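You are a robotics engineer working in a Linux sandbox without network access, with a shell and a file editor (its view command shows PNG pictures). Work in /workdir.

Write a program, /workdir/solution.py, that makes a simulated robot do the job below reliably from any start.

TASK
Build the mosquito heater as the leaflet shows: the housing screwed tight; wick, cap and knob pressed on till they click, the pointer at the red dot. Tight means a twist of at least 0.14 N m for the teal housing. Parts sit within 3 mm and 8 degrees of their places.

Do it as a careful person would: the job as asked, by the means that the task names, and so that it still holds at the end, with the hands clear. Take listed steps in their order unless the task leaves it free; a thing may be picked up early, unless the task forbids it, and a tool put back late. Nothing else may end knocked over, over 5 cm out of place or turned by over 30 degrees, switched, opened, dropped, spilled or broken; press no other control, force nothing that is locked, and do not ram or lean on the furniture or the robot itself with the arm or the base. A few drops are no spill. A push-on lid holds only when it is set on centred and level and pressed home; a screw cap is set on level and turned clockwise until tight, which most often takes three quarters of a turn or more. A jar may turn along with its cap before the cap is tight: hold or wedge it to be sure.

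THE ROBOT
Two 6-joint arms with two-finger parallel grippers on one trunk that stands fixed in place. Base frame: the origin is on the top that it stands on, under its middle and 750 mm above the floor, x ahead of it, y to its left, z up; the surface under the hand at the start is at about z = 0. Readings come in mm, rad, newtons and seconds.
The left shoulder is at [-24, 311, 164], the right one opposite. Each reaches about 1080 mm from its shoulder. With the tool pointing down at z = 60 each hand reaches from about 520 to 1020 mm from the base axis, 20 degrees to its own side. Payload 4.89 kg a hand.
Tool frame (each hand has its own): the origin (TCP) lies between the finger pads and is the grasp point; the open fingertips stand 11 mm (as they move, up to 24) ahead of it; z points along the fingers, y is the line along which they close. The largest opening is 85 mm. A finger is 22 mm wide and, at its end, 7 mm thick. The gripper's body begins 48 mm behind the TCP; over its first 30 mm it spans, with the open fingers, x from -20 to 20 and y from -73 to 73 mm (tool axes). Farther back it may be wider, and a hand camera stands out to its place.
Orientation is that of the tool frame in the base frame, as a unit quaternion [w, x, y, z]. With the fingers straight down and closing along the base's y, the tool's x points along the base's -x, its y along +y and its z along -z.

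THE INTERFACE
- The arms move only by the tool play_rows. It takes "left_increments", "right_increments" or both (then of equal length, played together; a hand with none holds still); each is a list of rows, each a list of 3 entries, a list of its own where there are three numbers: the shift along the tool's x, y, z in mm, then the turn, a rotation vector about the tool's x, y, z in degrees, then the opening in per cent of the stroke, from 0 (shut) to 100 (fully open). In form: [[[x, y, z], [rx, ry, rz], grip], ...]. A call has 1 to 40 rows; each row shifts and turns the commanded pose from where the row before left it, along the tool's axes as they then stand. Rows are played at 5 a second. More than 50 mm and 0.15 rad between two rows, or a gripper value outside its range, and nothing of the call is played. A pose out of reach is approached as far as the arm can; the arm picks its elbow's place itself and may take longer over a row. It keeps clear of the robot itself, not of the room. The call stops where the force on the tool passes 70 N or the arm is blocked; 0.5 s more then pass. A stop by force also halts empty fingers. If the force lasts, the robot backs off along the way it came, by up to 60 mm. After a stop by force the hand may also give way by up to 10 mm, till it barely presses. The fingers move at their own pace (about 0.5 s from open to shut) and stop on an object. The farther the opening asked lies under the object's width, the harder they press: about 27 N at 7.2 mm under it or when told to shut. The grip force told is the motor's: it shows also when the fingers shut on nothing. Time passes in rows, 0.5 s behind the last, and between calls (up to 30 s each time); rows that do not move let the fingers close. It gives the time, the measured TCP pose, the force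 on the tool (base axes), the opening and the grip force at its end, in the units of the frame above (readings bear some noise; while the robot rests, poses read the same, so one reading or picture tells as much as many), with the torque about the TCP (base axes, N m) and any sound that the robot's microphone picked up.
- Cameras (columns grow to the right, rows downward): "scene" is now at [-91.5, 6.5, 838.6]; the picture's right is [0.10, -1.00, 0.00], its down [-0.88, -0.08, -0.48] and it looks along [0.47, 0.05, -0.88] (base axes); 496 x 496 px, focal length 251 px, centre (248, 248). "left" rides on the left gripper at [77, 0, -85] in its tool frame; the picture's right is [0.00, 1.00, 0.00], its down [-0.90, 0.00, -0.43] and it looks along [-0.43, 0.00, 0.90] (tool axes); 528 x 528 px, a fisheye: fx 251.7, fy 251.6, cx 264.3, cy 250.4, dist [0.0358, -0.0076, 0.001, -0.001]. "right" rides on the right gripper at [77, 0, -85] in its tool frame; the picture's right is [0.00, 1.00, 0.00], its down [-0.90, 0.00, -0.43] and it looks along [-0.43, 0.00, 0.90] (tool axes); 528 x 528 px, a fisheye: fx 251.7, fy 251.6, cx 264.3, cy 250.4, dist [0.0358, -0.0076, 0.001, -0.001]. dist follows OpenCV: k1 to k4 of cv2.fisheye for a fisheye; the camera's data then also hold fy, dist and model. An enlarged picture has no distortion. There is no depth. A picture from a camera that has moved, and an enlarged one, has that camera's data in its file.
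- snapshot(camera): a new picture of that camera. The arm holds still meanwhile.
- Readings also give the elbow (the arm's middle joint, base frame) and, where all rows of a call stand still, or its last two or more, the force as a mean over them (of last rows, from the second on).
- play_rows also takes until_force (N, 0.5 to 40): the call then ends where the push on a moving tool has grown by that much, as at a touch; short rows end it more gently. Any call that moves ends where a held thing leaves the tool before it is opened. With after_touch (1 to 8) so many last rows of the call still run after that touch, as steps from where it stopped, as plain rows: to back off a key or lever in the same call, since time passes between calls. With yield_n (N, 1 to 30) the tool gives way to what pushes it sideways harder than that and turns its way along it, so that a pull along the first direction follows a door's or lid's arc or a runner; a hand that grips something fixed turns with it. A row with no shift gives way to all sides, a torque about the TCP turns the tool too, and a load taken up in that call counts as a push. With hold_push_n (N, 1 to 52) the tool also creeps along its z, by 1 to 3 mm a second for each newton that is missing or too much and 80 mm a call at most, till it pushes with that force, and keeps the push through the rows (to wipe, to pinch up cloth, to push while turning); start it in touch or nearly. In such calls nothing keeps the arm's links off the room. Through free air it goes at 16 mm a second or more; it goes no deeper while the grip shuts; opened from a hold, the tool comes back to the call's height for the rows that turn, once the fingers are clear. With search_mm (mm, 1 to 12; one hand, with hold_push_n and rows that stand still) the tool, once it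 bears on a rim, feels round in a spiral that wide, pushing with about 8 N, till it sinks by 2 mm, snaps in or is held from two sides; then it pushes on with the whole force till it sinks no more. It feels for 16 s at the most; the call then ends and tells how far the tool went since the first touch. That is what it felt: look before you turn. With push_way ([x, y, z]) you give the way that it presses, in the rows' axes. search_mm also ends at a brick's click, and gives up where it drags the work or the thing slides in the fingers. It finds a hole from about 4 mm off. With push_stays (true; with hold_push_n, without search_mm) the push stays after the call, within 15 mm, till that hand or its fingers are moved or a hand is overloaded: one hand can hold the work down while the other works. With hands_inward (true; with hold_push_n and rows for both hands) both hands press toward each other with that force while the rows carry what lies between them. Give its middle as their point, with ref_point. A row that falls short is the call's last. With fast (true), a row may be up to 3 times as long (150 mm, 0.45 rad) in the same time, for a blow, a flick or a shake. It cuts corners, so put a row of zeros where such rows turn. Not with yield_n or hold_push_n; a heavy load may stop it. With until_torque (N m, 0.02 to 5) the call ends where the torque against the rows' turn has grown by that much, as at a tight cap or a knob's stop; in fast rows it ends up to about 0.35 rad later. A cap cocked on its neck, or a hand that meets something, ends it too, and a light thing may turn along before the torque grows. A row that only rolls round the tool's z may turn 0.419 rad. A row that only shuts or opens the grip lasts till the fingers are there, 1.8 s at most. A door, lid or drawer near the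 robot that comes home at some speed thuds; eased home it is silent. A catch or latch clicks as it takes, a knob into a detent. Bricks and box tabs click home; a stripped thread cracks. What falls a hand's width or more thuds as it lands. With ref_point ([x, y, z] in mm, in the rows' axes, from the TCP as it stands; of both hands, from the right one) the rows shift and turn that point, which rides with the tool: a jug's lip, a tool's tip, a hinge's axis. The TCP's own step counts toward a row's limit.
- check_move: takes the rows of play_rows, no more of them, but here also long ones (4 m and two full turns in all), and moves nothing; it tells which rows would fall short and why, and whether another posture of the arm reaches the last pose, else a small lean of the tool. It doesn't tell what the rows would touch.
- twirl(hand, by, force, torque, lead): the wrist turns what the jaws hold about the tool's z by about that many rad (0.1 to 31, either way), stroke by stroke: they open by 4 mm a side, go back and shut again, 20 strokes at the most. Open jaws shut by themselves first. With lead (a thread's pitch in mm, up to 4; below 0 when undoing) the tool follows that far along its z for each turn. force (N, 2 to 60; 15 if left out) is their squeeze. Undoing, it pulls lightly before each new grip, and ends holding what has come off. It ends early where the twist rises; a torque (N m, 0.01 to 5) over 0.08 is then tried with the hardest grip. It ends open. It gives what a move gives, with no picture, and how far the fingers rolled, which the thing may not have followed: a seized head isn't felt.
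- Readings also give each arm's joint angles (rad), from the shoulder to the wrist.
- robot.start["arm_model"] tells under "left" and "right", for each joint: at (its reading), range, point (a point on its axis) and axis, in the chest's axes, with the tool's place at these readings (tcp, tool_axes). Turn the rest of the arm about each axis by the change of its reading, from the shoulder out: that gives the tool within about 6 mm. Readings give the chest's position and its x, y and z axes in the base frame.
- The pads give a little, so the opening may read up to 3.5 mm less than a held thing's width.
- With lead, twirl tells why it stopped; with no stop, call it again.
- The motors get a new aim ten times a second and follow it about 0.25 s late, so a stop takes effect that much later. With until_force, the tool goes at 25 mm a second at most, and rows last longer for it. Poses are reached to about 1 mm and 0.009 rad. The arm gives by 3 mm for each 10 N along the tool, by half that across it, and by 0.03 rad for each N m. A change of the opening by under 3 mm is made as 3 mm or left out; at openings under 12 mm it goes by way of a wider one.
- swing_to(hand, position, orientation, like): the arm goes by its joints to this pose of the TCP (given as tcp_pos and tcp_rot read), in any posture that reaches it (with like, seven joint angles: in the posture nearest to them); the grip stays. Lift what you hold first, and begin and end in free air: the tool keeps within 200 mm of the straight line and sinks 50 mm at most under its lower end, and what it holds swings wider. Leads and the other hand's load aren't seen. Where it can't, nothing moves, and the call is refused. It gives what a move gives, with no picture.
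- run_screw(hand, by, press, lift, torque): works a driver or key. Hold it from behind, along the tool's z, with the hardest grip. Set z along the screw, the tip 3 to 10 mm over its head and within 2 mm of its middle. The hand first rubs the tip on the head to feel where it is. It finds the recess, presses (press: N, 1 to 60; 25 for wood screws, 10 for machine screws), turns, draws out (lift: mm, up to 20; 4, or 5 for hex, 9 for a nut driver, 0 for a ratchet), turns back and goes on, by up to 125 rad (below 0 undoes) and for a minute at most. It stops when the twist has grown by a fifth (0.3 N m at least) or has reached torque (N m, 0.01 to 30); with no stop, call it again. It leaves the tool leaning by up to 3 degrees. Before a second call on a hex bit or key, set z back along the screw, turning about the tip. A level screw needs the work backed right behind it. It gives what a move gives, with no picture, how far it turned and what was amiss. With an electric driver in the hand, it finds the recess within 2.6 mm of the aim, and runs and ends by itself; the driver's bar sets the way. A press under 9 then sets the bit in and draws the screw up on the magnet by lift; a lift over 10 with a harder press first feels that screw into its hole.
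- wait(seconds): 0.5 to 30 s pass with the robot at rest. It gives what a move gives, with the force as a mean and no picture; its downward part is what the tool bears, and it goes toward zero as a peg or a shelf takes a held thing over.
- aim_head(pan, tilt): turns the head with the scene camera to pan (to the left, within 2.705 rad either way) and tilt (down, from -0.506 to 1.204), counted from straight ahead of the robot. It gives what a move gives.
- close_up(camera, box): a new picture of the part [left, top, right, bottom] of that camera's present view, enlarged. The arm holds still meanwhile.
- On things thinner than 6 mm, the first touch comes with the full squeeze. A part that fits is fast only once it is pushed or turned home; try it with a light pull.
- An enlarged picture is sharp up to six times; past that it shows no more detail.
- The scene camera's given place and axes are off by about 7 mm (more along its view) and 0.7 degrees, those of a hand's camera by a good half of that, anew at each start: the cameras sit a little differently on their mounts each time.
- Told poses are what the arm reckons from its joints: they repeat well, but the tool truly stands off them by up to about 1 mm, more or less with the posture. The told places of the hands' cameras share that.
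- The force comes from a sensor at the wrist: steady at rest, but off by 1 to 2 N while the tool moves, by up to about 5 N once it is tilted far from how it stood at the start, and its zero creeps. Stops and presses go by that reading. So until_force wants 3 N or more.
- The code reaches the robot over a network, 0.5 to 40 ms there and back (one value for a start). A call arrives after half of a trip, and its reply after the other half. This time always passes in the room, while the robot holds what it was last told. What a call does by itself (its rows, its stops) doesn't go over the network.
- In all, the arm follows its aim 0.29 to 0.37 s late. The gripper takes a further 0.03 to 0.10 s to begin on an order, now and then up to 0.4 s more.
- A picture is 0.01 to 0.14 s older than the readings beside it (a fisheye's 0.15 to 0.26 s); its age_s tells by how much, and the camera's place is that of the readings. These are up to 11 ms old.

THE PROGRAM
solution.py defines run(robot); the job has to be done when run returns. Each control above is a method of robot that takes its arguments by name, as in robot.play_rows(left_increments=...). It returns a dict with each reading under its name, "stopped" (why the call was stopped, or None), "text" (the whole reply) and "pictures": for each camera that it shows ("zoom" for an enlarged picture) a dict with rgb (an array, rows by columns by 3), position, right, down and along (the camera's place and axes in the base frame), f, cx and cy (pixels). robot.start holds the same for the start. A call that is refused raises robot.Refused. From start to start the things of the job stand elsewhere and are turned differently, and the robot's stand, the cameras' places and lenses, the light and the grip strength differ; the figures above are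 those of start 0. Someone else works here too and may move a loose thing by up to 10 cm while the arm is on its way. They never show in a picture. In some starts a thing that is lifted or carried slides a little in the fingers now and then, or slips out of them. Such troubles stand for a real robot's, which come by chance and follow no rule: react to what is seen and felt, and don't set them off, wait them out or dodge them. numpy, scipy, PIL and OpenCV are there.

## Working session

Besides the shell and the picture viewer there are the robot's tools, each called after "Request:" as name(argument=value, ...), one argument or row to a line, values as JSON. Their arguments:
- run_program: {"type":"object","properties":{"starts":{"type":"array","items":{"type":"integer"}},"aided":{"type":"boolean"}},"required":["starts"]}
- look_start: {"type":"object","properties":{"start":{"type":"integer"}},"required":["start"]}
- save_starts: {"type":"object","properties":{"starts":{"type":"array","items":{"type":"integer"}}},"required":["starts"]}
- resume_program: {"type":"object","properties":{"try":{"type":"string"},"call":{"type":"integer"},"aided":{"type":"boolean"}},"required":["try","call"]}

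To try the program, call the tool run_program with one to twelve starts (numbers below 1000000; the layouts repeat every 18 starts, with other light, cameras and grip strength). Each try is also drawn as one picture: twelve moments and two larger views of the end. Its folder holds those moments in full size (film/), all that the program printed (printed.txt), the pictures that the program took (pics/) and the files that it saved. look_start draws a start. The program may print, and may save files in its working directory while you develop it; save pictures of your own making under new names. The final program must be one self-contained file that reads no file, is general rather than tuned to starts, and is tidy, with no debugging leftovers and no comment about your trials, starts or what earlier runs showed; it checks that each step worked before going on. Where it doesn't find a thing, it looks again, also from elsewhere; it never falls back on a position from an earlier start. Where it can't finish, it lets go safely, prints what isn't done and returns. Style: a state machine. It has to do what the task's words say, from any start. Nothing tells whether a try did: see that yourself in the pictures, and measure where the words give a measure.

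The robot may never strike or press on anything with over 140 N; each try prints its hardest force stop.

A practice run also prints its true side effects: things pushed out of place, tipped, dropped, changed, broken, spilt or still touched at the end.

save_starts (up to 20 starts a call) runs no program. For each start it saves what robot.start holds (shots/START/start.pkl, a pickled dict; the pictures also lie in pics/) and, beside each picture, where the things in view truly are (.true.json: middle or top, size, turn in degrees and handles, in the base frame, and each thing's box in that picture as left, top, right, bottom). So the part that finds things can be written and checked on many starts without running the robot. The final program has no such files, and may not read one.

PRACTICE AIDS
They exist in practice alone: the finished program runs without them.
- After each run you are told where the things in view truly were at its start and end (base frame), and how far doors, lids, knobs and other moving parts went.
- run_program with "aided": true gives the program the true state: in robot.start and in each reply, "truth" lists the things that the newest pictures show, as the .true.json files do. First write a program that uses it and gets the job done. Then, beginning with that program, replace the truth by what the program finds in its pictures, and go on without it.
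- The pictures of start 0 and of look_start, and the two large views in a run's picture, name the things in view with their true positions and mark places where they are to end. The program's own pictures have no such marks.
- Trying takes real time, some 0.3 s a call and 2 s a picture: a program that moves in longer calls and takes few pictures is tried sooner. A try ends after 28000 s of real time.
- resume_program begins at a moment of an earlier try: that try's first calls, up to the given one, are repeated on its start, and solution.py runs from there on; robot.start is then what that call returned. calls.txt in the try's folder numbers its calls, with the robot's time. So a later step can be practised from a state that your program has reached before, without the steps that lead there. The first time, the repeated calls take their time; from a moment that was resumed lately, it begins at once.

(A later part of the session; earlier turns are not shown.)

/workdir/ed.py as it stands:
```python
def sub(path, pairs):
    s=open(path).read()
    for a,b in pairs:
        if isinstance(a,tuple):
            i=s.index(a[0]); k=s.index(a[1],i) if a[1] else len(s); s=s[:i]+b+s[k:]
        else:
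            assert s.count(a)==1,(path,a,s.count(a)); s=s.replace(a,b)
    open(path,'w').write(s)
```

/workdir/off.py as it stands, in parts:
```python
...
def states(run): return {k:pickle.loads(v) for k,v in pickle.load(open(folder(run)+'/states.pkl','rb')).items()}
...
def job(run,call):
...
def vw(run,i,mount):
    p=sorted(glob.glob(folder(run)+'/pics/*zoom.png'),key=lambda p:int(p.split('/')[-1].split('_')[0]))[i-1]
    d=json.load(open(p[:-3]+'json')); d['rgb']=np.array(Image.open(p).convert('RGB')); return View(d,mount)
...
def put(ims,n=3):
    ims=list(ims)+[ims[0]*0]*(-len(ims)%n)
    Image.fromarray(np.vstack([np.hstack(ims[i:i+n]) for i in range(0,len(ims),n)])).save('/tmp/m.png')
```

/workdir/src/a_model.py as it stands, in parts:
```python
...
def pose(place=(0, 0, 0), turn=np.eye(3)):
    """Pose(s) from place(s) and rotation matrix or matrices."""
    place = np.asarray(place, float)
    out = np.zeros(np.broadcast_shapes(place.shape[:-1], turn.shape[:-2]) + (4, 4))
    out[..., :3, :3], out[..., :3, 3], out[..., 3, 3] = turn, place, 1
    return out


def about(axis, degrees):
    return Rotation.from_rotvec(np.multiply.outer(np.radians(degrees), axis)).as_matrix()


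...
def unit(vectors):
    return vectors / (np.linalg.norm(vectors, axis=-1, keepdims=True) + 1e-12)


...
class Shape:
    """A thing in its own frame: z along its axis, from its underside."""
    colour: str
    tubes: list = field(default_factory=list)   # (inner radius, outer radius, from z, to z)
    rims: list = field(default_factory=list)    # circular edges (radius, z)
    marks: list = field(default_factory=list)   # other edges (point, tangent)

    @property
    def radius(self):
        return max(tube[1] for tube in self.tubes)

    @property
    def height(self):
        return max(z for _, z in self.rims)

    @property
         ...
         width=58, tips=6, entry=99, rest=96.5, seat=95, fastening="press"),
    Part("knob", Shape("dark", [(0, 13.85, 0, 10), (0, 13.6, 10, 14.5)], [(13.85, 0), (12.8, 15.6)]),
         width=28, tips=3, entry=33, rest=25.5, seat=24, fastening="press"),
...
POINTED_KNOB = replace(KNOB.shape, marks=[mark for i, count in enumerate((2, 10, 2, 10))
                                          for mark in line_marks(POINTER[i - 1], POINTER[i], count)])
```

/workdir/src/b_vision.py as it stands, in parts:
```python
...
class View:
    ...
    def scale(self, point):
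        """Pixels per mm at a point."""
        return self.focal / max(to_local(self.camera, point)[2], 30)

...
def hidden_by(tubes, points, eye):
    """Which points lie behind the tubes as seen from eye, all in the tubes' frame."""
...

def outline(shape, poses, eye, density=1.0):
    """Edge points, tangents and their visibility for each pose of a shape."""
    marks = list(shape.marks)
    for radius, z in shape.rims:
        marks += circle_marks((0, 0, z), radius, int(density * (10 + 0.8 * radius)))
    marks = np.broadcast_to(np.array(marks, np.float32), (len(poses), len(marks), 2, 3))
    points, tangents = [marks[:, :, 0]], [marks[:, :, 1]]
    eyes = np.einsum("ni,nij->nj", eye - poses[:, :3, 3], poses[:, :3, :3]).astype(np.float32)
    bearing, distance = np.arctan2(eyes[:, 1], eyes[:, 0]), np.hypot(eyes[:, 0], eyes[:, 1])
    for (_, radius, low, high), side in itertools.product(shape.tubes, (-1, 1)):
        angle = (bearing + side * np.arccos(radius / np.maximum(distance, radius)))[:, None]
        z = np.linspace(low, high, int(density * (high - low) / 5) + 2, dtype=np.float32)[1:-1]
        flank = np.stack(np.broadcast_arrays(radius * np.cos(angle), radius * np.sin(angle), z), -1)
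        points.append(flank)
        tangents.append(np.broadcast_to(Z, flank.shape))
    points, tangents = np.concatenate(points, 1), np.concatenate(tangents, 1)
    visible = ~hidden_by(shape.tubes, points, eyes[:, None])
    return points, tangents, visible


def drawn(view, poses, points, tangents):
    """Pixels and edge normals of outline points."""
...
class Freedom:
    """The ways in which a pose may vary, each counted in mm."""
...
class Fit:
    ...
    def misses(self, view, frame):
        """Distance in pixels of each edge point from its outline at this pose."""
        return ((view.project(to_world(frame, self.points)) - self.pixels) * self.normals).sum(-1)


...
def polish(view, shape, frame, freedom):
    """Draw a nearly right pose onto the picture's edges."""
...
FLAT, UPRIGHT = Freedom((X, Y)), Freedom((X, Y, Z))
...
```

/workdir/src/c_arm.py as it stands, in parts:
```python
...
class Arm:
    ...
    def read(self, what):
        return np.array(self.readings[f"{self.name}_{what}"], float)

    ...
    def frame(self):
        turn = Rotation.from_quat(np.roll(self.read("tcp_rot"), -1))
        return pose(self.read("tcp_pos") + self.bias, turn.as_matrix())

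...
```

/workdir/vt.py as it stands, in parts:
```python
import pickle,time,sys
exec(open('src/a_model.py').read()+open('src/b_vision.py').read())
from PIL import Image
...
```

```bash
cd /workdir && cat off.py && cat replay.py && cat src/z_debug.py && cat lg.sh mk.sh && ls -d */ | head -50
```

```text
import pickle,glob,json,time,sys
exec(''.join(open(f).read() for f in sorted(glob.glob('src/[a-e]_*.py'))))
from PIL import Image
np.set_printoptions(precision=2,suppress=True,linewidth=170)
def folder(run): return glob.glob('runs/%s*'%run)[0]
def states(run): return {k:pickle.loads(v) for k,v in pickle.load(open(folder(run)+'/states.pkl','rb')).items()}
class Fake:
    Refused=KeyError
def job(run,call):
    d=states(run)[call]; r=Fake(); r.start={'arm_model':{h:{'point':[a['base']]} for h,a in d['arms'].items()},'pictures':{}}
    for h,a in d['arms'].items():
        a['lens']['rgb']=np.zeros((528,528,3)); r.start['pictures'][h]=a['lens']
        r.start.update({h+'_tcp_pos':a['aim'][:3,3]-a['bias'],h+'_tcp_rot':np.roll(Rotation.from_matrix(a['aim'][:3,:3]).as_quat(),1),h+'_grip_width':a['opening'] or PARTS[min(d['built'],6)].width})
    j=Job(r)
    for a in (j.arm,j.idle_arm): a.__dict__.update(d['arms'][a.name])
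    if j.arm.name!=d['cur']: j.arm,j.idle_arm=j.idle_arm,j.arm
    j.__dict__.update(d['job']); j.scene.__dict__.update(d['scene'])
    j.scene.loose={p:d['loose'][p.name] for p in PARTS if p.name in d['loose']}; j.scene.built=PARTS[:d['built']]
    return j
def vw(run,i,mount):
    p=sorted(glob.glob(folder(run)+'/pics/*zoom.png'),key=lambda p:int(p.split('/')[-1].split('_')[0]))[i-1]
    d=json.load(open(p[:-3]+'json')); d['rgb']=np.array(Image.open(p).convert('RGB')); return View(d,mount)
def overlay(view,shape,frame,k=2,col=(255,255,0),gamma=1):
    im=cv2.resize((255*(view.rgb/255)**gamma).astype(np.uint8),None,fx=k,fy=k,interpolation=cv2.INTER_CUBIC)
    p,t,v=outline(shape,frame[None],view.eye,3); px,_=drawn(view,frame,p[0],t[0])
    for x,y in px[v[0]]: cv2.circle(im,(int(round((x+.5)*k-.5)),int(round((y+.5)*k-.5))),1,col,-1)
    return im
def ft(f): return '%s lean %.1f hd %.1f/%.1f s %.2f/%.2f' % (f.frame[:3, 3], lean(f.frame), heading(f.frame[:3, 0]), heading(f.frame[:3, 2]), f.score, f.support)
def put(ims,n=3):
    ims=list(ims)+[ims[0]*0]*(-len(ims)%n)
    Image.fromarray(np.vstack([np.hstack(ims[i:i+n]) for i in range(0,len(ims),n)])).save('/tmp/m.png')
# replay.py RUNGLOB part: refit all in-hand pictures
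from off import *
import re
for d in sorted(glob.glob('runs/'+sys.argv[1])):
    run=d[5:]; j=None; w=None
    for l in open(d+'/printed.txt'):
        m=re.match(r'([A-Z_]+) (\w+) \w+ call (\d+)',l)
        if m:
            if m[1]=='CARRY' and last=='GRASP' and m[2] in sys.argv[2:]: j=job(run,int(m[3])); held=j.held; print('--',run,m[2],held[:3,3],'tilt %.1f hd %.1f'%(righting_pitch(held),heading(held[:3,0])))
            elif m[1] in('FIND',): j=None
            last=m[1]
        m=re.match(r'  v(\d+) held',l)
        if m and j:
            j.arm.readings[j.arm.name+'_grip_width']=j.part.width-.7
            v=vw(run,int(m[1]),j.arm.mount); j.arm.block_fingers(v,True); tool=j.arm.tool_in(v)
            f=fit_gripped(v,j.part,tool@held,tool@pose(pad_middle(j.part.width))); h=np.linalg.inv(tool)@f.frame
            print('  ',m[1],(h-held)[:3,3],'tilt %.1f hd %.1f s %.2f/%.2f'%(righting_pitch(h),heading(h[:3,0]),f.score,f.support))
            if f.convinces(.45,.8): held=h


# ---- development logging
import pickle, traceback, time
np.set_printoptions(precision=2, suppress=True, linewidth=170)
class Logged:
    def __init__(s, robot, n=0): s.r, s.start, s.Refused, s.n = robot, robot.start, robot.Refused, n
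    def __getattr__(s, name):
        def call(**kw):
            r = getattr(s.r, name)(**kw); s.n += 1
            if name == 'check_move' and 'fall short' in r['text']: print('  #%d check:' % s.n, len(list(kw.values())[0]), r['text'].replace('\n', ' ')[:150])
            if 'clock' in r:
                h = kw.get('hand') or ('left' if 'left_increments' in kw else 'right')
                opts = {k: v for k, v in kw.items() if 'increments' not in k and k != 'push_way'}
                extra = [l for l in r['text'].split('\n') if not l.startswith(('left_', 'right_', 'chest', 'head', 'clock', 'truth', 'left joints', 'right joints'))]
                extra = [e for e in extra if e.strip()]
                if set(opts) - {'until_force'} or extra or r['stopped'] or np.linalg.norm(r[h + '_ft_force']) > 5:
                    print('  #%d %s' % (s.n, h[0]), r[h + '_tcp_pos'], 'F', r[h + '_ft_force'], 'Tz', r[h + '_ft_torque'][2], 'w', r[h + '_grip_width'], r[h + '_finger_force'], *opts.values(), *[e.replace('; the commanded pose now lies on the row\'s line, as far along as the tool got', '').replace('the force on the tool changed by as much as was asked','touch') for e in extra])
            return r
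        return call
def ft(f): return '%s lean %.1f hd %.1f/%.1f s %.2f/%.2f' % (f.frame[:3, 3], lean(f.frame), heading(f.frame[:3, 0]), heading(f.frame[:3, 2]), f.score, f.support)
VIEWS = []
def _wrap(owner, name, after):
    get = owner.get if isinstance(owner, dict) else lambda n: getattr(owner, n)
    f = get(name)
    def g(*a, **k):
        r = f(*a, **k); after(r, *a); return r
    if isinstance(owner, dict): owner[name] = g
    else: setattr(owner, name, g)
G = globals()
_wrap(Arm, 'look', lambda v, a, *_: VIEWS.append(v.told))
_wrap(G, 'fit_loose', lambda f, v, p, *_: print('  v%d loose' % len(VIEWS), p.name, ft(f)))
for _n in ('find_foot', 'find_tray', 'find_leaflet'): _wrap(G, _n, lambda f, *_, n=_n: print('  v%d' % len(VIEWS), n, ft(f)))
_wrap(Arm, 'calibrate', lambda f, a, *_: print('  mount', a.mount[:3, 3], Rotation.from_matrix(a.mount[:3, :3]).as_rotvec(degrees=True), 'cam', a.camera[:3, 3], 'bias', a.bias, None if f is None else f[:3, 3]))
_wrap(Job, 'take_stock', lambda r, *_: print('  stock', *['%s %s %.2f' % (p.name, np.round(f.frame[:2, 3]), f.score) for p, f in r]))
_wrap(Job, 'hover', lambda r, j, s, c, *_: print('  hover', r, j.target, '%.0f' % c.min(), np.isfinite(c).sum()))
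LAST = []
_conv = Fit.convinces
def _c(s, *a): LAST[:] = [s]; return _conv(s, *a)
Fit.convinces = _c
_wrap(Job, 'measure_foot', lambda r, j: print('  v%d foot' % len(VIEWS), r, ft(LAST[0])))
_wrap(Job, 'measure_dial', lambda r, j: print('  v%d dial' % len(VIEWS), point_of(LAST[0].frame, SHAFT), ft(LAST[0])))
_mh = Job.measure_held
def _m(j):
    old = j.held
    try: _mh(j)
    finally:
        if j.held is not None: print('  v%d held' % len(VIEWS), j.held[:3, 3], 'd', (j.held - old)[:3, 3], 'tilt %.1f s %.2f/%.2f' % (righting_pitch(j.held), LAST[0].score, LAST[0].support), 'at', to_local(j.scene.seat(j.part, 0), (j.arm.frame @ j.held)[:3, 3]))
Job.measure_held = _m
_wrap(Job, 'lower', lambda r, j, *_: print('  lowered', r, to_local(j.scene.seat(j.part, 0), (j.arm.frame @ j.held)[:3, 3]), 'hd %.1f' % heading((np.linalg.inv(j.scene.seat(j.part, 0)) @ j.arm.frame @ j.held)[:3, 0])))
STATES = {}
def _state(name):
    f = getattr(Job, name)
    def g(j):
        print('%s %s %s call %d t %.0f cpu %.0f' % (name.upper(), j.part.name, j.arm.name, j.robot.n, j.arm.readings['clock'], time.process_time()), flush=True)
        s = j.scene
        STATES[j.robot.n] = pickle.dumps(dict(state=name.upper(), cur=j.arm.name, job={k: getattr(j, k) for k in ('held', 'target', 'setbacks', 'room_made')},
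            scene={k: getattr(s, k) for k in ('leaflet', 'foot', 'trays', 'holders')}, loose={p.name: f for p, f in s.loose.items()}, built=len(s.built),
            arms={a.name: dict({k: getattr(a, k) for k in ('mount', 'camera', 'opening', 'bias', 'calibrated', 'aim', 'aim_known', 'clicked', 'base')}, lens={k: v for k, v in a.lens.items() if k != 'rgb'}) for a in (j.arm, j.idle_arm)}))
        pickle.dump(STATES, open('states.pkl', 'wb'))
        return f(j)
    setattr(Job, name, g)
for _s in State:
    if _s is not State.END: _state(_s.name.lower())
def restore(robot, blob, n):
    d = pickle.loads(blob); robot = Logged(robot, n + 1); robot.start = dict(robot.r.wait(seconds=0.5))
    robot.start['arm_model'] = {h: {'point': [d['arms'][h]['base']]} for h in d['arms']}
    for h in d['arms']: d['arms'][h]['lens']['rgb'] = np.zeros((528, 528, 3))
    robot.start['pictures'] = {h: d['arms'][h]['lens'] for h in d['arms']}
    j = Job(robot)
    for a in (j.arm, j.idle_arm): a.__dict__.update(d['arms'][a.name])
    if j.arm.name != d['cur']: j.arm, j.idle_arm = j.idle_arm, j.arm
    j.__dict__.update(d['job']); j.scene.__dict__.update(d['scene'])
    j.scene.loose = {p: d['loose'][p.name] for p in PARTS if p.name in d['loose']}; j.scene.built = PARTS[:d['built']]
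    return j, State[d['state']]
def go_on(j, state):
    first = [True]; ca = j.change_arm
    def entry():
        if first: first.clear(); return state
        return ca()
    j.change_arm = entry; j.run()
def run(robot):
    if 'BLOB' in G: go_on(*restore(robot, BLOB, CALL))
    else: Job(Logged(robot)).run()
#!/bin/bash
# lg.sh run: the unusual lines of a try's log
python3 - "$@" <<'P'
import sys,re,glob
for run in sys.argv[1:]:
  for d in sorted(glob.glob('runs/%s'%run)):
    print('=====',d); st=''
    for l in open(d+'/printed.txt'):
        l=l.rstrip(); show=False
        if re.match('[A-Z_]+ ',l): st=l; show=l.startswith(('SET_DOWN','MAKE_ROOM','GIVE','WITHDRAW'))
        elif not l.startswith(' '): show=True
        elif 'False' in l or 'check:' in l or ('heard' in l and 'snap' not in l): show=True
        elif 'stopped' in l and not re.search('4.0 stopped|0.1 stopped',l): show=True
        elif ' held ' in l:
            d3=[float(x) for x in re.search(r' d \[(.*?)\]',l).group(1).split()]; show=max(map(abs,d3))>0.9
        if show: print((' '.join(st.split()[:2]+st.split()[4:5])+':' if l.startswith(' ') else '')+re.sub(' +',' ',l)[:190])
P
#!/bin/bash
# mk.sh [run-folder call [extra.py]]: development build;  mk.sh final: clean build
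if [ "$1" = final ]; then cat src/[a-e]_*.py > solution.py; else
cat src/[a-e]_*.py src/z_debug.py > solution.py
if [ -n "$2" ]; then python3 -c "import pickle;print('CALL=$2');print('BLOB=',repr(pickle.load(open('runs/$1/states.pkl','rb'))[$2]))" >> solution.py; fi
if [ -n "$3" ]; then cat $3 >> solution.py; fi
fi
python3 -c "import solution"
pics/
runs/
shots/
src/
src_old/
start0/
```

```bash
cd /workdir && ls runs | tail -20; for r in runs/018* runs/019*; do echo == $r; grep -n -E "^(FIND|APPROACH|GRASP) knob|loose knob" $r/printed.txt | head -12 | cut -c1-150; done
```

```text
017_start10
017_start13
017_start16
017_start4
017_start5
017_start6
018_start10
018_start13
018_start16
018_start4
018_start5
018_start6
019_start11
019_start12
019_start14
019_start17
019_start23
019_start38
019_start8
019_start9
== runs/018_start10
179:FIND knob left call 246 t 445 cpu 81
182:  v74 loose knob [ 125.8  -255.68    5.  ] lean 0.0 hd -109.8/0.0 s 0.74/0.99
183:  v74 loose knob [ 125.55 -256.34   16.81] lean 180.0 hd 180.0/0.0 s 0.63/0.99
184:APPROACH knob left call 251 t 450 cpu 82
186:  v75 loose knob [ 125.74 -256.14    5.  ] lean 0.0 hd -110.7/0.0 s 0.74/0.98
187:GRASP knob left call 255 t 459 cpu 84
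204:  v83 loose knob [132.03 -52.17  24.64] lean 0.0 hd 177.4/0.0 s 0.76/1.00
== runs/018_start13
177:FIND knob left call 254 t 453 cpu 72
180:  v75 loose knob [ 112.4  -266.68    5.  ] lean 0.0 hd -106.8/0.0 s 0.78/1.00
181:  v75 loose knob [ 112.61 -266.46   19.5 ] lean 180.0 hd 180.0/0.0 s 0.61/0.97
182:APPROACH knob left call 259 t 458 cpu 74
184:  v76 loose knob [ 112.   -266.66    5.  ] lean 0.0 hd -107.7/0.0 s 0.73/1.00
185:GRASP knob left call 263 t 466 cpu 74
202:FIND knob left call 281 t 499 cpu 79
205:  v83 loose knob [  54.19 -250.44    5.  ] lean 0.0 hd 116.1/0.0 s 0.74/1.00
206:  v83 loose knob [  54.47 -250.43   19.5 ] lean 180.0 hd 180.0/0.0 s 0.61/0.97
207:APPROACH knob left call 286 t 504 cpu 80
209:  v84 loose knob [  54.23 -250.11    5.  ] lean 0.0 hd 115.6/0.0 s 0.72/0.99
210:GRASP knob left call 290 t 512 cpu 82
== runs/018_start16
179:FIND knob left call 249 t 456 cpu 85
182:  v74 loose knob [  93.04 -284.89    5.  ] lean 0.0 hd -107.0/0.0 s 0.73/0.99
183:  v74 loose knob [  92.29 -285.8    16.66] lean 180.0 hd 180.0/0.0 s 0.65/1.00
184:APPROACH knob left call 254 t 460 cpu 86
192:  v75 loose knob [  92.67 -284.68    5.  ] lean 0.0 hd -106.3/0.0 s 0.73/0.99
193:GRASP knob left call 264 t 468 cpu 87
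235:FIND knob left call 313 t 544 cpu 96
238:  v92 loose knob [  39.23 -268.98    5.  ] lean 0.0 hd -152.2/0.0 s 0.71/0.93
239:  v92 loose knob [  39.5  -269.02   19.5 ] lean 180.0 hd 180.0/0.0 s 0.60/0.89
240:APPROACH knob left call 318 t 549 cpu 98
242:  v93 loose knob [  39.17 -269.1     5.  ] lean 0.0 hd -153.5/0.0 s 0.76/1.00
243:GRASP knob left call 322 t 558 cpu 99
== runs/018_start4
181:FIND knob left call 248 t 432 cpu 77
184:  v75 loose knob [ 128.13 -263.15    5.  ] lean 0.0 hd -108.6/0.0 s 0.76/0.99
185:  v75 loose knob [ 127.57 -263.94   16.18] lean 180.0 hd 180.0/0.0 s 0.66/0.99
186:APPROACH knob left call 253 t 437 cpu 79
188:  v76 loose knob [ 128.33 -263.45    5.  ] lean 0.0 hd -109.6/0.0 s 0.72/0.99
189:GRASP knob left call 257 t 447 cpu 80
207:  v84 loose knob [137.91   0.09  24.3 ] lean 0.0 hd 167.9/0.0 s 0.76/1.00
== runs/018_start5
183:FIND knob left call 257 t 463 cpu 94
186:  v74 loose knob [  87.29 -274.45    5.  ] lean 0.0 hd -103.3/0.0 s 0.74/1.00
187:  v74 loose knob [  87.45 -274.34   19.5 ] lean 180.0 hd 180.0/0.0 s 0.63/1.00
188:APPROACH knob left call 262 t 468 cpu 96
190:  v75 loose knob [  93.29 -280.65    5.  ] lean 0.0 hd -103.3/0.0 s 0.00/0.00
193:FIND knob left call 268 t 481 cpu 97
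196:  v77 loose knob [  49.85 -217.57    5.  ] lean 0.0 hd -126.5/0.0 s 0.74/1.00
197:  v77 loose knob [  48.57 -217.81   16.3 ] lean 180.0 hd 180.0/0.0 s 0.62/0.99
198:APPROACH knob left call 273 t 488 cpu 99
200:  v78 loose knob [  50.56 -217.65    5.  ] lean 0.0 hd -127.3/0.0 s 0.73/0.97
201:GRASP knob left call 277 t 499 cpu 100
224:FIND knob left call 303 t 542 cpu 106
== runs/018_start6
177:FIND knob left call 253 t 451 cpu 74
180:  v74 loose knob [ 107.05 -247.63    5.  ] lean 0.0 hd -110.6/0.0 s 0.77/1.00
181:  v74 loose knob [ 106.28 -248.26   16.07] lean 180.0 hd 180.0/0.0 s 0.66/0.97
182:APPROACH knob left call 258 t 456 cpu 76
184:  v75 loose knob [ 107.  -247.7    5. ] lean 0.0 hd -111.6/0.0 s 0.72/0.99
185:GRASP knob left call 262 t 467 cpu 77
214:FIND knob left call 291 t 514 cpu 84
217:  v88 loose knob [  69.7  -179.48    5.  ] lean 0.0 hd 140.6/0.0 s 0.71/1.00
218:  v88 loose knob [  68.76 -179.35   16.55] lean 180.0 hd 180.0/0.0 s 0.64/0.99
219:APPROACH knob left call 296 t 519 cpu 86
221:  v89 loose knob [  69.42 -179.79    5.  ] lean 0.0 hd 139.8/0.0 s 0.73/0.99
222:GRASP knob left call 300 t 527 cpu 87
== runs/019_start11
178:FIND knob left call 251 t 457 cpu 78
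181:  v74 loose knob [  80.45 -235.81    5.  ] lean 0.0 hd -108.8/0.0 s 0.75/0.98
182:  v74 loose knob [  78.78 -236.7    14.  ] lean 180.0 hd 180.0/0.0 s 0.70/1.00
183:APPROACH knob left call 256 t 462 cpu 80
185:  v75 loose knob [  80.53 -235.68    5.  ] lean 0.0 hd -110.7/0.0 s 0.66/0.97
186:GRASP knob left call 260 t 472 cpu 81
203:  v83 loose knob [138.07 -52.46  25.79] lean 0.0 hd 179.9/0.0 s 0.70/0.95
== runs/019_start12
189:FIND knob left call 274 t 486 cpu 78
192:  v79 loose knob [ 129.94 -238.95    7.85] lean 0.0 hd -114.5/0.0 s 0.71/0.99
193:  v79 loose knob [ 130.18 -238.54   20.6 ] lean 180.0 hd 180.0/0.0 s 0.54/0.92
194:APPROACH knob left call 279 t 490 cpu 80
196:  v80 loose knob [ 131.65 -238.18    7.85] lean 0.0 hd -116.3/0.0 s 0.72/0.85
197:GRASP knob left call 283 t 498 cpu 82
224:FIND knob left call 311 t 544 cpu 87
227:  v91 loose knob [  69.67 -213.64    5.  ] lean 0.0 hd -149.6/0.0 s 0.70/0.99
228:  v91 loose knob [  68.61 -213.82   16.28] lean 180.0 hd 180.0/0.0 s 0.56/1.00
229:APPROACH knob left call 316 t 548 cpu 89
231:  v92 loose knob [  69.54 -213.61    5.  ] lean 0.0 hd -150.1/0.0 s 0.69/0.95
232:GRASP knob left call 320 t 555 cpu 90
== runs/019_start14
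170:FIND knob left call 238 t 429 cpu 85
173:  v72 loose knob [  73.54 -258.63    7.27] lean 0.0 hd -112.1/0.0 s 0.75/1.00
174:  v72 loose knob [  71.58 -260.18   15.64] lean 180.0 hd 180.0/0.0 s 0.64/1.00
175:APPROACH knob left call 243 t 434 cpu 87
177:  v73 loose knob [  72.2  -257.93    7.27] lean 0.0 hd -113.2/0.0 s 0.68/0.98
178:GRASP knob left call 247 t 444 cpu 89
202:  v83 loose knob [135.81 -23.83  24.93] lean 0.0 hd 174.3/0.0 s 0.74/0.98
== runs/019_start17
178:FIND knob left call 245 t 435 cpu 79
181:  v74 loose knob [ 113.17 -254.76    7.62] lean 0.0 hd -111.3/0.0 s 0.73/0.97
182:  v74 loose knob [ 111.73 -256.31   14.3 ] lean 180.0 hd 180.0/0.0 s 0.70/1.00
183:APPROACH knob left call 250 t 439 cpu 81
185:  v75 loose knob [ 111.97 -253.85    7.62] lean 0.0 hd -112.5/0.0 s 0.70/0.85
186:GRASP knob left call 254 t 450 cpu 82
260:FIND knob left call 348 t 567 cpu 100
263:  v104 loose knob [  51.42 -232.74    5.  ] lean 0.0 hd 125.0/0.0 s 0.76/0.98
264:  v104 loose knob [  49.75 -233.18   15.55] lean 180.0 hd 180.0/0.0 s 0.63/1.00
265:APPROACH knob left call 353 t 571 cpu 102
267:  v105 loose knob [  51.14 -232.07    5.  ] lean 0.0 hd 125.1/0.0 s 0.68/0.99
268:GRASP knob left call 357 t 578 cpu 103
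== runs/019_start23
182:FIND knob left call 257 t 454 cpu 76
185:  v74 loose knob [  88.82 -273.79    5.  ] lean 0.0 hd -103.3/0.0 s 0.70/0.99
186:  v74 loose knob [  87.83 -275.15   15.41] lean 180.0 hd 180.0/0.0 s 0.63/1.00
187:APPROACH knob left call 262 t 459 cpu 77
189:  v75 loose knob [  88.76 -274.5     5.  ] lean 0.0 hd -104.8/0.0 s 0.67/0.94
190:GRASP knob left call 266 t 468 cpu 78
210:  v83 loose knob [134.98 -45.48  25.08] lean 0.0 hd 178.8/0.0 s 0.73/0.98
== runs/019_start38
227:FIND knob left call 302 t 540 cpu 99
230:  v88 loose knob [ 115.84 -260.1     5.  ] lean 0.0 hd -109.2/0.0 s 0.73/0.96
231:  v88 loose knob [ 114.92 -261.62   13.96] lean 180.0 hd 180.0/0.0 s 0.70/1.00
232:APPROACH knob left call 307 t 544 cpu 101
234:  v89 loose knob [ 115.7  -260.66    5.  ] lean 0.0 hd -110.9/0.0 s 0.66/0.94
235:GRASP knob left call 311 t 554 cpu 102
256:  v97 loose knob [129.35 -21.07  25.25] lean 0.0 hd 169.6/0.0 s 0.71/0.97
== runs/019_start8
175:FIND knob left call 246 t 437 cpu 82
178:  v73 loose knob [  84.49 -268.66    5.  ] lean 0.0 hd -109.8/0.0 s 0.75/0.98
179:  v73 loose knob [  83.24 -269.93   15.41] lean 180.0 hd 180.0/0.0 s 0.67/1.00
180:APPROACH knob left call 251 t 441 cpu 84
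182:  v74 loose knob [  84.6  -268.69    5.  ] lean 0.0 hd -112.0/0.0 s 0.65/0.88
183:GRASP knob left call 255 t 451 cpu 85
200:  v82 loose knob [125.48 -71.15  25.16] lean 0.0 hd 177.2/0.0 s 0.74/0.95
== runs/019_start9
179:FIND knob left call 249 t 455 cpu 91
182:  v77 loose knob [ 113.   -239.19    7.66] lean 0.0 hd -107.1/0.0 s 0.75/0.94
183:  v77 loose knob [ 111.61 -240.45   14.06] lean 180.0 hd 180.0/0.0 s 0.76/1.00
184:APPROACH knob left call 254 t 459 cpu 93
186:  v78 loose knob [ 114.09 -239.52    7.66] lean 0.0 hd -106.5/0.0 s 0.73/0.95
187:GRASP knob left call 258 t 467 cpu 95
217:  v90 loose knob [111.26 -55.31  24.99] lean 0.0 hd 164.0/0.0 s 0.73/0.97
```

```bash
cd /workdir && ls runs/018_start4 runs/018_start4/pics | head -20; grep -n '"knob"' -A1 runs/018_start4/*.py src_old/* 2>/dev/null | head; sed -n 170,210p runs/019_start14/printed.txt | cut -c1-220
```

```text
runs/018_start4:
calls.txt
film
film.png
pics
printed.txt
solution.py
states.pkl

runs/018_start4/pics:
000_left.json
000_left.png
000_right.json
000_right.png
000_scene.json
000_scene.png
007_zoom.json
007_zoom.png
011_zoom.json
011_zoom.png
runs/018_start4/solution.py:200:    Part("knob", Shape("dark", [(0, 13.85, 0, 10), (0, 13.6, 10, 14.5)], [(13.85, 0), (13.6, 14.5)]),
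runs/018_start4/solution.py-201-         width=28, tips=3, entry=33, rest=25.5, seat=24, fastening="press"),
--
src_old/a_model.py:171:    Part("knob", Shape("dark", [(0, 14, 0, 12), (0, 13.1, 12, 15.8)], [(13.9, 0), (13.1, 15.8)]),
src_old/a_model.py-172-         width=28, tips=3.5, entry=34, seat=25, fastening="press"),
FIND knob left call 238 t 429 cpu 85
  v71 find_tray [  39.94 -212.63    0.  ] lean 0.0 hd -2.3/0.0 s 0.70/1.00
  stock knob [  73. -259.] 0.67
  v72 loose knob [  73.54 -258.63    7.27] lean 0.0 hd -112.1/0.0 s 0.75/1.00
  v72 loose knob [  71.58 -260.18   15.64] lean 180.0 hd 180.0/0.0 s 0.64/1.00
APPROACH knob left call 243 t 434 cpu 87
  hover True [  73.54 -258.63   34.07  120.      0.  ] 197 94
  v73 loose knob [  72.2  -257.93    7.27] lean 0.0 hd -113.2/0.0 s 0.68/0.98
GRASP knob left call 247 t 444 cpu 89
CARRY knob left call 251 t 451 cpu 89
  v74 held [ 0.88 -0.28 26.82] d [ 0.64 -0.28 -0.01] tilt 1.7 s 0.63/1.00 at [ 45.24 239.03  27.28]
  hover True [136.47 -22.94  54.34  49.92   1.71] 96 1
  v75 foot True [142.66  50.89   0.  ] lean 0.0 hd -94.8/0.0 s 0.64/0.93
INSERT knob left call 255 t 457 cpu 91
  v76 held [ 0.82 -0.29 26.83] d [-0.07 -0.01  0.01] tilt 0.7 s 0.69/0.95 at [  0.25   0.08 155.05]
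  v77 dial [136.65 -22.84  24.  ] [142.83  50.9    0.  ] lean 0.0 hd -94.8/0.0 s 0.84/1.00
  v78 dial [136.33 -22.71  24.  ] [142.51  51.03   0.  ] lean 0.0 hd -94.8/0.0 s 0.78/1.00
  v79 held [ 0.81 -0.34 26.83] d [-0.01 -0.05  0.  ] tilt 0.7 s 0.68/0.95 at [-0.48 -0.73 68.86]
  #263 l [135.5, -23.2, 61.5] F [-0.5, 0.6, -0.1] Tz 0.02 w 27.6 35.6 4.0 stopped in row 4 (left hand): touch
  #264 l [135.6, -23.0, 61.3] F [-0.3, 0.2, 0.1] Tz 0.03 w 27.6 35.6 4.0 stopped in row 3 (left hand): touch
  #265 l [135.8, -22.8, 55.0] F [0.2, 0.6, -0.1] Tz 0.0 w 27.6 35.8 8.0
  v80 held [ 1.   -0.28 26.83] d [ 0.18  0.06 -0.01] tilt 1.3 s 0.70/0.99 at [-0.5  -0.65 28.17]
  lowered False [-0.5  -0.65 28.17] hd 0.2
  v81 held [ 0.97 -0.29 26.83] d [-0.02 -0.01  0.  ] tilt 1.2 s 0.62/0.99 at [-0.52 -0.14 35.76]
  #270 l [135.3, -22.8, 61.1] F [-0.1, 0.1, -0.9] Tz -0.01 w 27.6 35.9 4.0 stopped in row 4 (left hand): touch
  #271 l [135.6, -23.4, 54.6] F [-0.1, 0.4, 0.5] Tz 0.01 w 27.6 35.2 4.0 stopped in row 8 (left hand): touch
  v82 held [ 0.99 -0.3  26.82] d [ 0.02 -0.01 -0.  ] tilt 1.3 s 0.70/0.97 at [-0.11  0.2  27.76]
  lowered True [-0.11  0.2  27.76] hd -0.2
PRESS knob left call 272 t 480 cpu 94
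  #273 l [135.5, -23.5, 54.3] F [0.7, 3.1, 11.2] Tz 0.01 w 27.6 35.4 12
  #274 l [135.4, -23.1, 53.2] F [-1.8, 5.4, 17.0] Tz 0.01 w 27.6 35.9 18 heard: snap
INSPECT knob left call 274 t 484 cpu 94
  v83 loose knob [135.81 -23.83  24.93] lean 0.0 hd 174.3/0.0 s 0.74/0.98
WITHDRAW knob left call 278 t 488 cpu 95
The heater is built.
```

```bash
cd /workdir && python3 - <<'E'
from off import *
ims=[]
for run,call,vs in (('019_start14',243,(72,73,74)),('019_start17',250,(74,75,76))):
    j=job(run,call)
    for i in vs:
        v=vw(run,i,j.arm.mount)
        im=(255*(v.rgb/255)**0.6).astype(np.uint8)
        ims.append(im)
put(ims,3)
E
```

```text
(no output)
```

View /tmp/m.png

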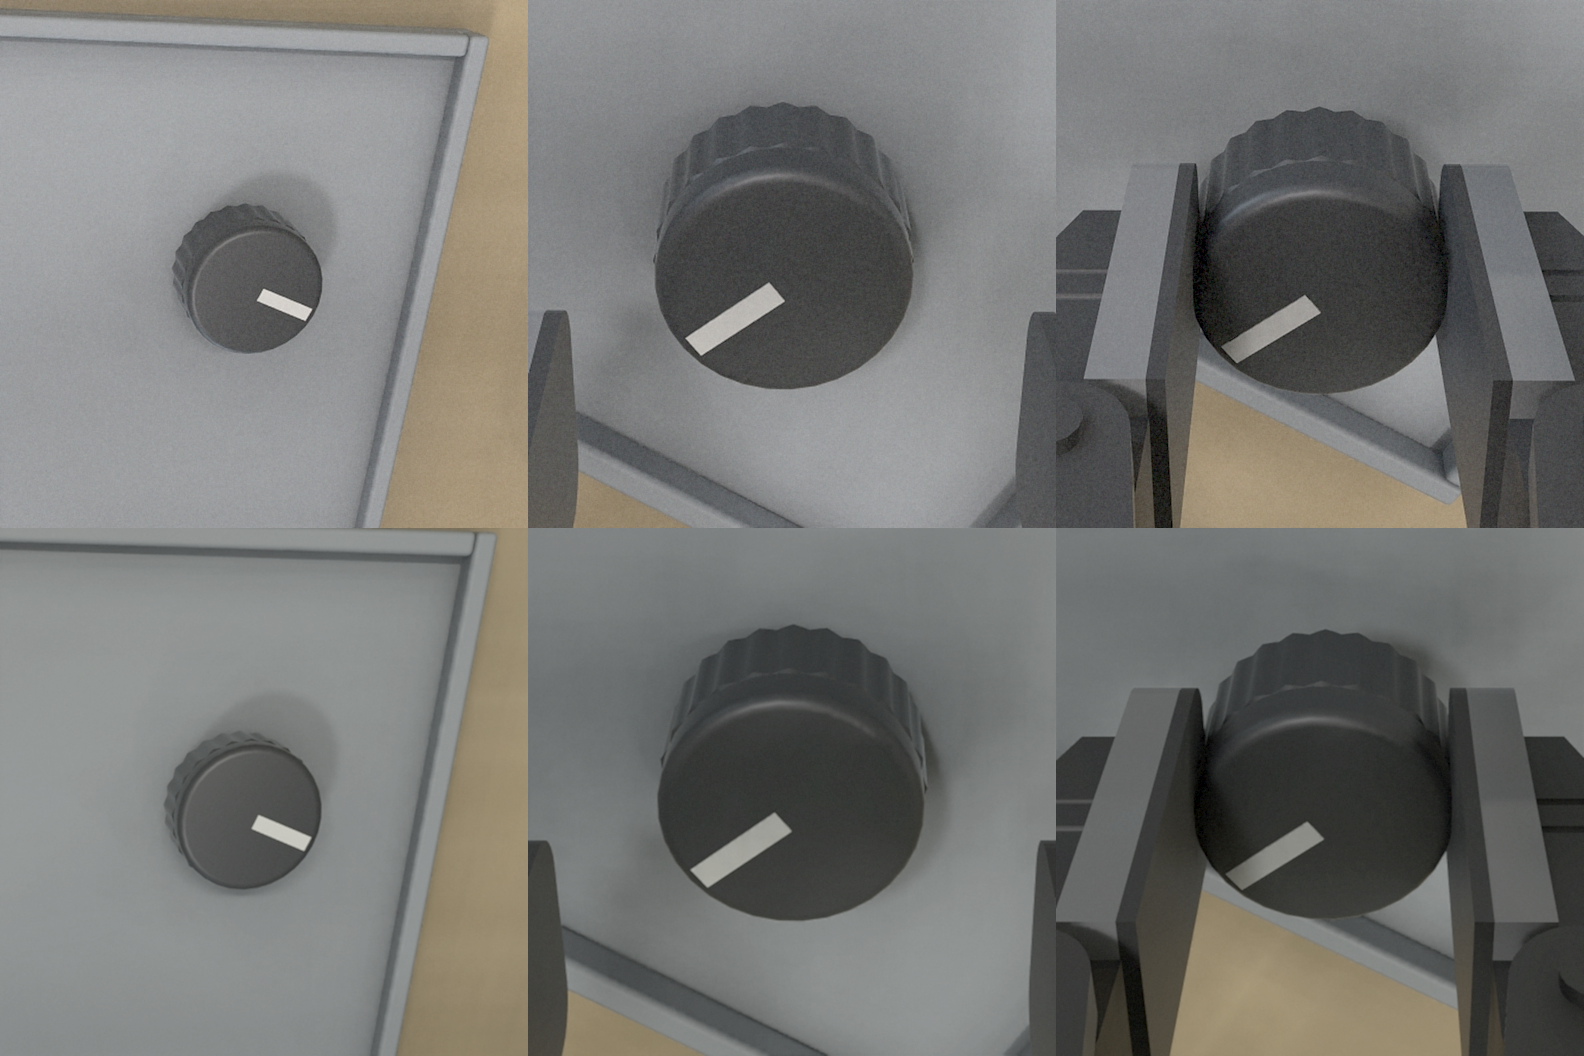

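```bash
cd /workdir && python3 - <<'E'
from ed import sub
sub('src/a_model.py',[
('''    marks: list = field(default_factory=list)   # other edges (point, tangent)
''','''    marks: list = field(default_factory=list)   # other edges (point, tangent)
    shoulder: float = 0                         # radius to which the top of the last tube is rounded
'''),
('''        return max(z for _, z in self.rims)
''','''        return max(self.tubes[-1][3] + self.shoulder, *(z for _, z in self.rims))
'''),
('''[(0, 13.85, 0, 10), (0, 13.6, 10, 14.5)], [(13.85, 0), (12.8, 15.6)])''','''[(0, 13.85, 0, 10), (0, 13.6, 10, 14.5)], [(13.85, 0)], shoulder=1.5)'''),
])
sub('src/b_vision.py',[
('''    points, tangents = np.concatenate(points, 1), np.concatenate(tangents, 1)
    visible = ~hidden_by(shape.tubes, points, eyes[:, None])
    return points, tangents, visible
''','''    points, tangents = np.concatenate(points, 1), np.concatenate(tangents, 1)
    edges = points, tangents, ~hidden_by(shape.tubes, points, eyes[:, None])
    if shape.shoulder:
        edges = [np.concatenate(pair, 1) for pair in zip(edges, shoulder_outline(shape, eyes, density))]
    return edges
'''),
('''def outline(shape, poses, eye, density=1.0):''','''def shoulder_outline(shape, eyes, density):
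    """A rounded shoulder shows an edge only where the line of sight grazes it."""
    _, radius, _, z = shape.tubes[-1]
    outward, tangents, _ = about(Z, np.arange(0, 360, 15 / density)).transpose(2, 0, 1)
    core = (radius - shape.shoulder) * outward + z * Z
    normals = unit(np.cross(tangents, eyes[:, None] - core)) * np.sign(eyes[:, None, 2:] - z)
    return core + shape.shoulder * normals, np.broadcast_to(tangents, normals.shape), normals[..., 2] > -0.05


def outline(shape, poses, eye, density=1.0):'''),
])
E
cat > knobset.py <<'E'
# all loose-knob pictures of runs 016..019 with rough poses
import re
def knobset(globs=('016*','018*','019*')):
    out=[]
    for g in globs:
      for d in sorted(glob.glob('runs/'+g)):
        run=d[5:]; j=None
        for l in open(d+'/printed.txt'):
            m=re.match(r'([A-Z_]+) (\w+) \w+ call (\d+)',l)
            if m: st,call=m[1],int(m[3])
            m=re.match(r'  v(\d+) loose knob \[(.*?)\] lean 0.0 hd (\S+)/\S+ s (\S+)/(\S+)',l)
            if m and float(m[4])>.6:
                p=np.array(m[2].split(),float); p[2]=24 if st=='INSPECT' else 5
                try: mount=states(run)[call]
                except KeyError: continue
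                mount=mount['arms'][mount['cur']]['mount']
                out.append((run,st,int(m[1]),mount,pose(p,about(Z,float(m[3])))))
    return out
E
python3 - <<'E'
from off import *
exec(open('knobset.py').read())
S=knobset(); print(len(S))
V=[vw(r,i,m) for r,s,i,m,f in S]
def shape_of(x):
    Rb,Rt,rho,H=x
    return Shape('dark',[(0,Rb,0,10),(0,Rt,10,H-rho)],[(Rb,0)],POINTED_KNOB.marks,rho)
fr=Freedom((X,Y),(Z,)); fu=Freedom((X,Y,Z),(Z,))
from multiprocessing import Pool
def ev(x):
    sh=shape_of(x); bare=replace(sh,marks=[]); r={'FIND':[],'APPROACH':[],'INSPECT':[]}
    for (run,st,i,m,f),v in zip(S,V):
        a=polish(v,sh,polish(v,sh,polish(v,bare,f,FLAT).frame,fr).frame,fr)
        if a.score<.5: continue
        b=polish(v,bare,a.frame,UPRIGHT); c=polish(v,bare,a.frame,FLAT)
        d=unit((v.eye-f[:3,3])*(1,1,0))
        r[st].append((a.score,b.frame[2,3]-f[2,3],np.abs(a.misses(v,a.frame)).mean()/v.scale(f[:3,3]),(c.frame-a.frame)[:3,3]@d))
    return x,{k:(len(v),np.median(v,0)) for k,v in r.items()}
np.set_printoptions(precision=3)
with Pool(8) as p:
    for x,r in p.imap(ev,[(Rb,Rt,rho,16) for Rb in (13.85,14) for Rt in (13.4,13.6,13.8) for rho in (1,1.5,2)]): print(x,*r.values())
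E
```

```text
79
(13.85, 13.4, 1, 16) (33, array([ 0.781, -0.377,  0.08 ,  0.003])) (30, array([ 0.789, -0.035,  0.076,  0.023])) (15, array([0.81 , 0.158, 0.072, 0.023]))
(13.85, 13.4, 1.5, 16) (33, array([ 0.781,  0.468,  0.08 , -0.02 ])) (30, array([ 0.778,  0.547,  0.086, -0.025])) (15, array([ 0.799,  0.699,  0.086, -0.024]))
(13.85, 13.4, 2, 16) (33, array([ 0.767,  1.359,  0.103, -0.038])) (29, array([ 0.761,  1.175,  0.12 , -0.069])) (15, array([ 0.783,  1.306,  0.134, -0.156]))
(13.85, 13.6, 1, 16) (33, array([ 0.778, -2.106,  0.119,  0.073])) (31, array([ 0.761, -0.96 ,  0.113,  0.08 ])) (15, array([ 0.793, -0.723,  0.1  ,  0.065]))
(13.85, 13.6, 1.5, 16) (33, array([ 0.788, -1.183,  0.082,  0.014])) (31, array([ 0.786, -0.386,  0.07 ,  0.016])) (15, array([ 0.809, -0.147,  0.064,  0.021]))
(13.85, 13.6, 2, 16) (33, array([ 0.787, -0.232,  0.067, -0.014])) (31, array([ 0.777,  0.221,  0.072, -0.028])) (15, array([ 0.797,  0.421,  0.075, -0.033]))
(13.85, 13.8, 1, 16) (33, array([ 0.738, -3.872,  0.164,  0.043])) (31, array([ 0.716, -1.714,  0.139,  0.133])) (15, array([ 0.752, -1.408,  0.151,  0.125]))
(13.85, 13.8, 1.5, 16) (33, array([ 0.777, -2.808,  0.146,  0.098])) (31, array([ 0.762, -1.031,  0.122,  0.07 ])) (15, array([ 0.785, -0.885,  0.111,  0.058]))
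(13.85, 13.8, 2, 16) (33, array([ 0.785, -1.863,  0.111,  0.025])) (31, array([ 0.775, -0.513,  0.086,  0.015])) (15, array([ 0.793, -0.232,  0.077,  0.02 ]))
(14, 13.4, 1, 16) (33, array([ 0.776, -1.697,  0.115, -0.014])) (31, array([ 0.782, -0.496,  0.084,  0.019])) (15, array([ 0.802, -0.276,  0.084,  0.019]))
(14, 13.4, 1.5, 16) (33, array([ 0.778, -0.847,  0.1  , -0.032])) (30, array([ 0.786,  0.02 ,  0.085, -0.034])) (15, array([ 0.8  ,  0.2  ,  0.086, -0.032]))
(14, 13.4, 2, 16) (33, array([ 0.762,  0.027,  0.104, -0.037])) (30, array([ 0.763,  0.683,  0.113, -0.055])) (15, array([ 0.778,  0.786,  0.124, -0.081]))
(14, 13.6, 1, 16) (33, array([ 0.765, -3.246,  0.145,  0.039])) (30, array([ 0.762, -1.36 ,  0.124,  0.107])) (15, array([ 0.787, -1.191,  0.113,  0.086]))
(14, 13.6, 1.5, 16) (33, array([ 0.781, -2.363,  0.117,  0.011])) (31, array([ 0.779, -0.763,  0.082,  0.011])) (15, array([ 0.801, -0.598,  0.077,  0.011]))
(14, 13.6, 2, 16) (33, array([ 0.783, -1.435,  0.094, -0.025])) (30, array([ 0.787, -0.167,  0.073, -0.035])) (15, array([ 0.803, -0.082,  0.072, -0.036]))
(14, 13.8, 1, 16) (33, array([ 0.703, -4.858,  0.136, -0.095])) (31, array([ 0.675, -2.24 ,  0.119, -0.052])) (15, array([ 0.72 , -1.683,  0.147,  0.099]))
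(14, 13.8, 1.5, 16) (33, array([ 0.762, -4.088,  0.173,  0.034])) (30, array([ 0.759, -1.533,  0.131,  0.097])) (15, array([ 0.784, -1.22 ,  0.121,  0.065]))
(14, 13.8, 2, 16) (33, array([ 0.778, -3.106,  0.139,  0.029])) (31, array([ 0.771, -0.998,  0.093,  0.003])) (15, array([ 0.786, -0.781,  0.088,  0.009]))
```

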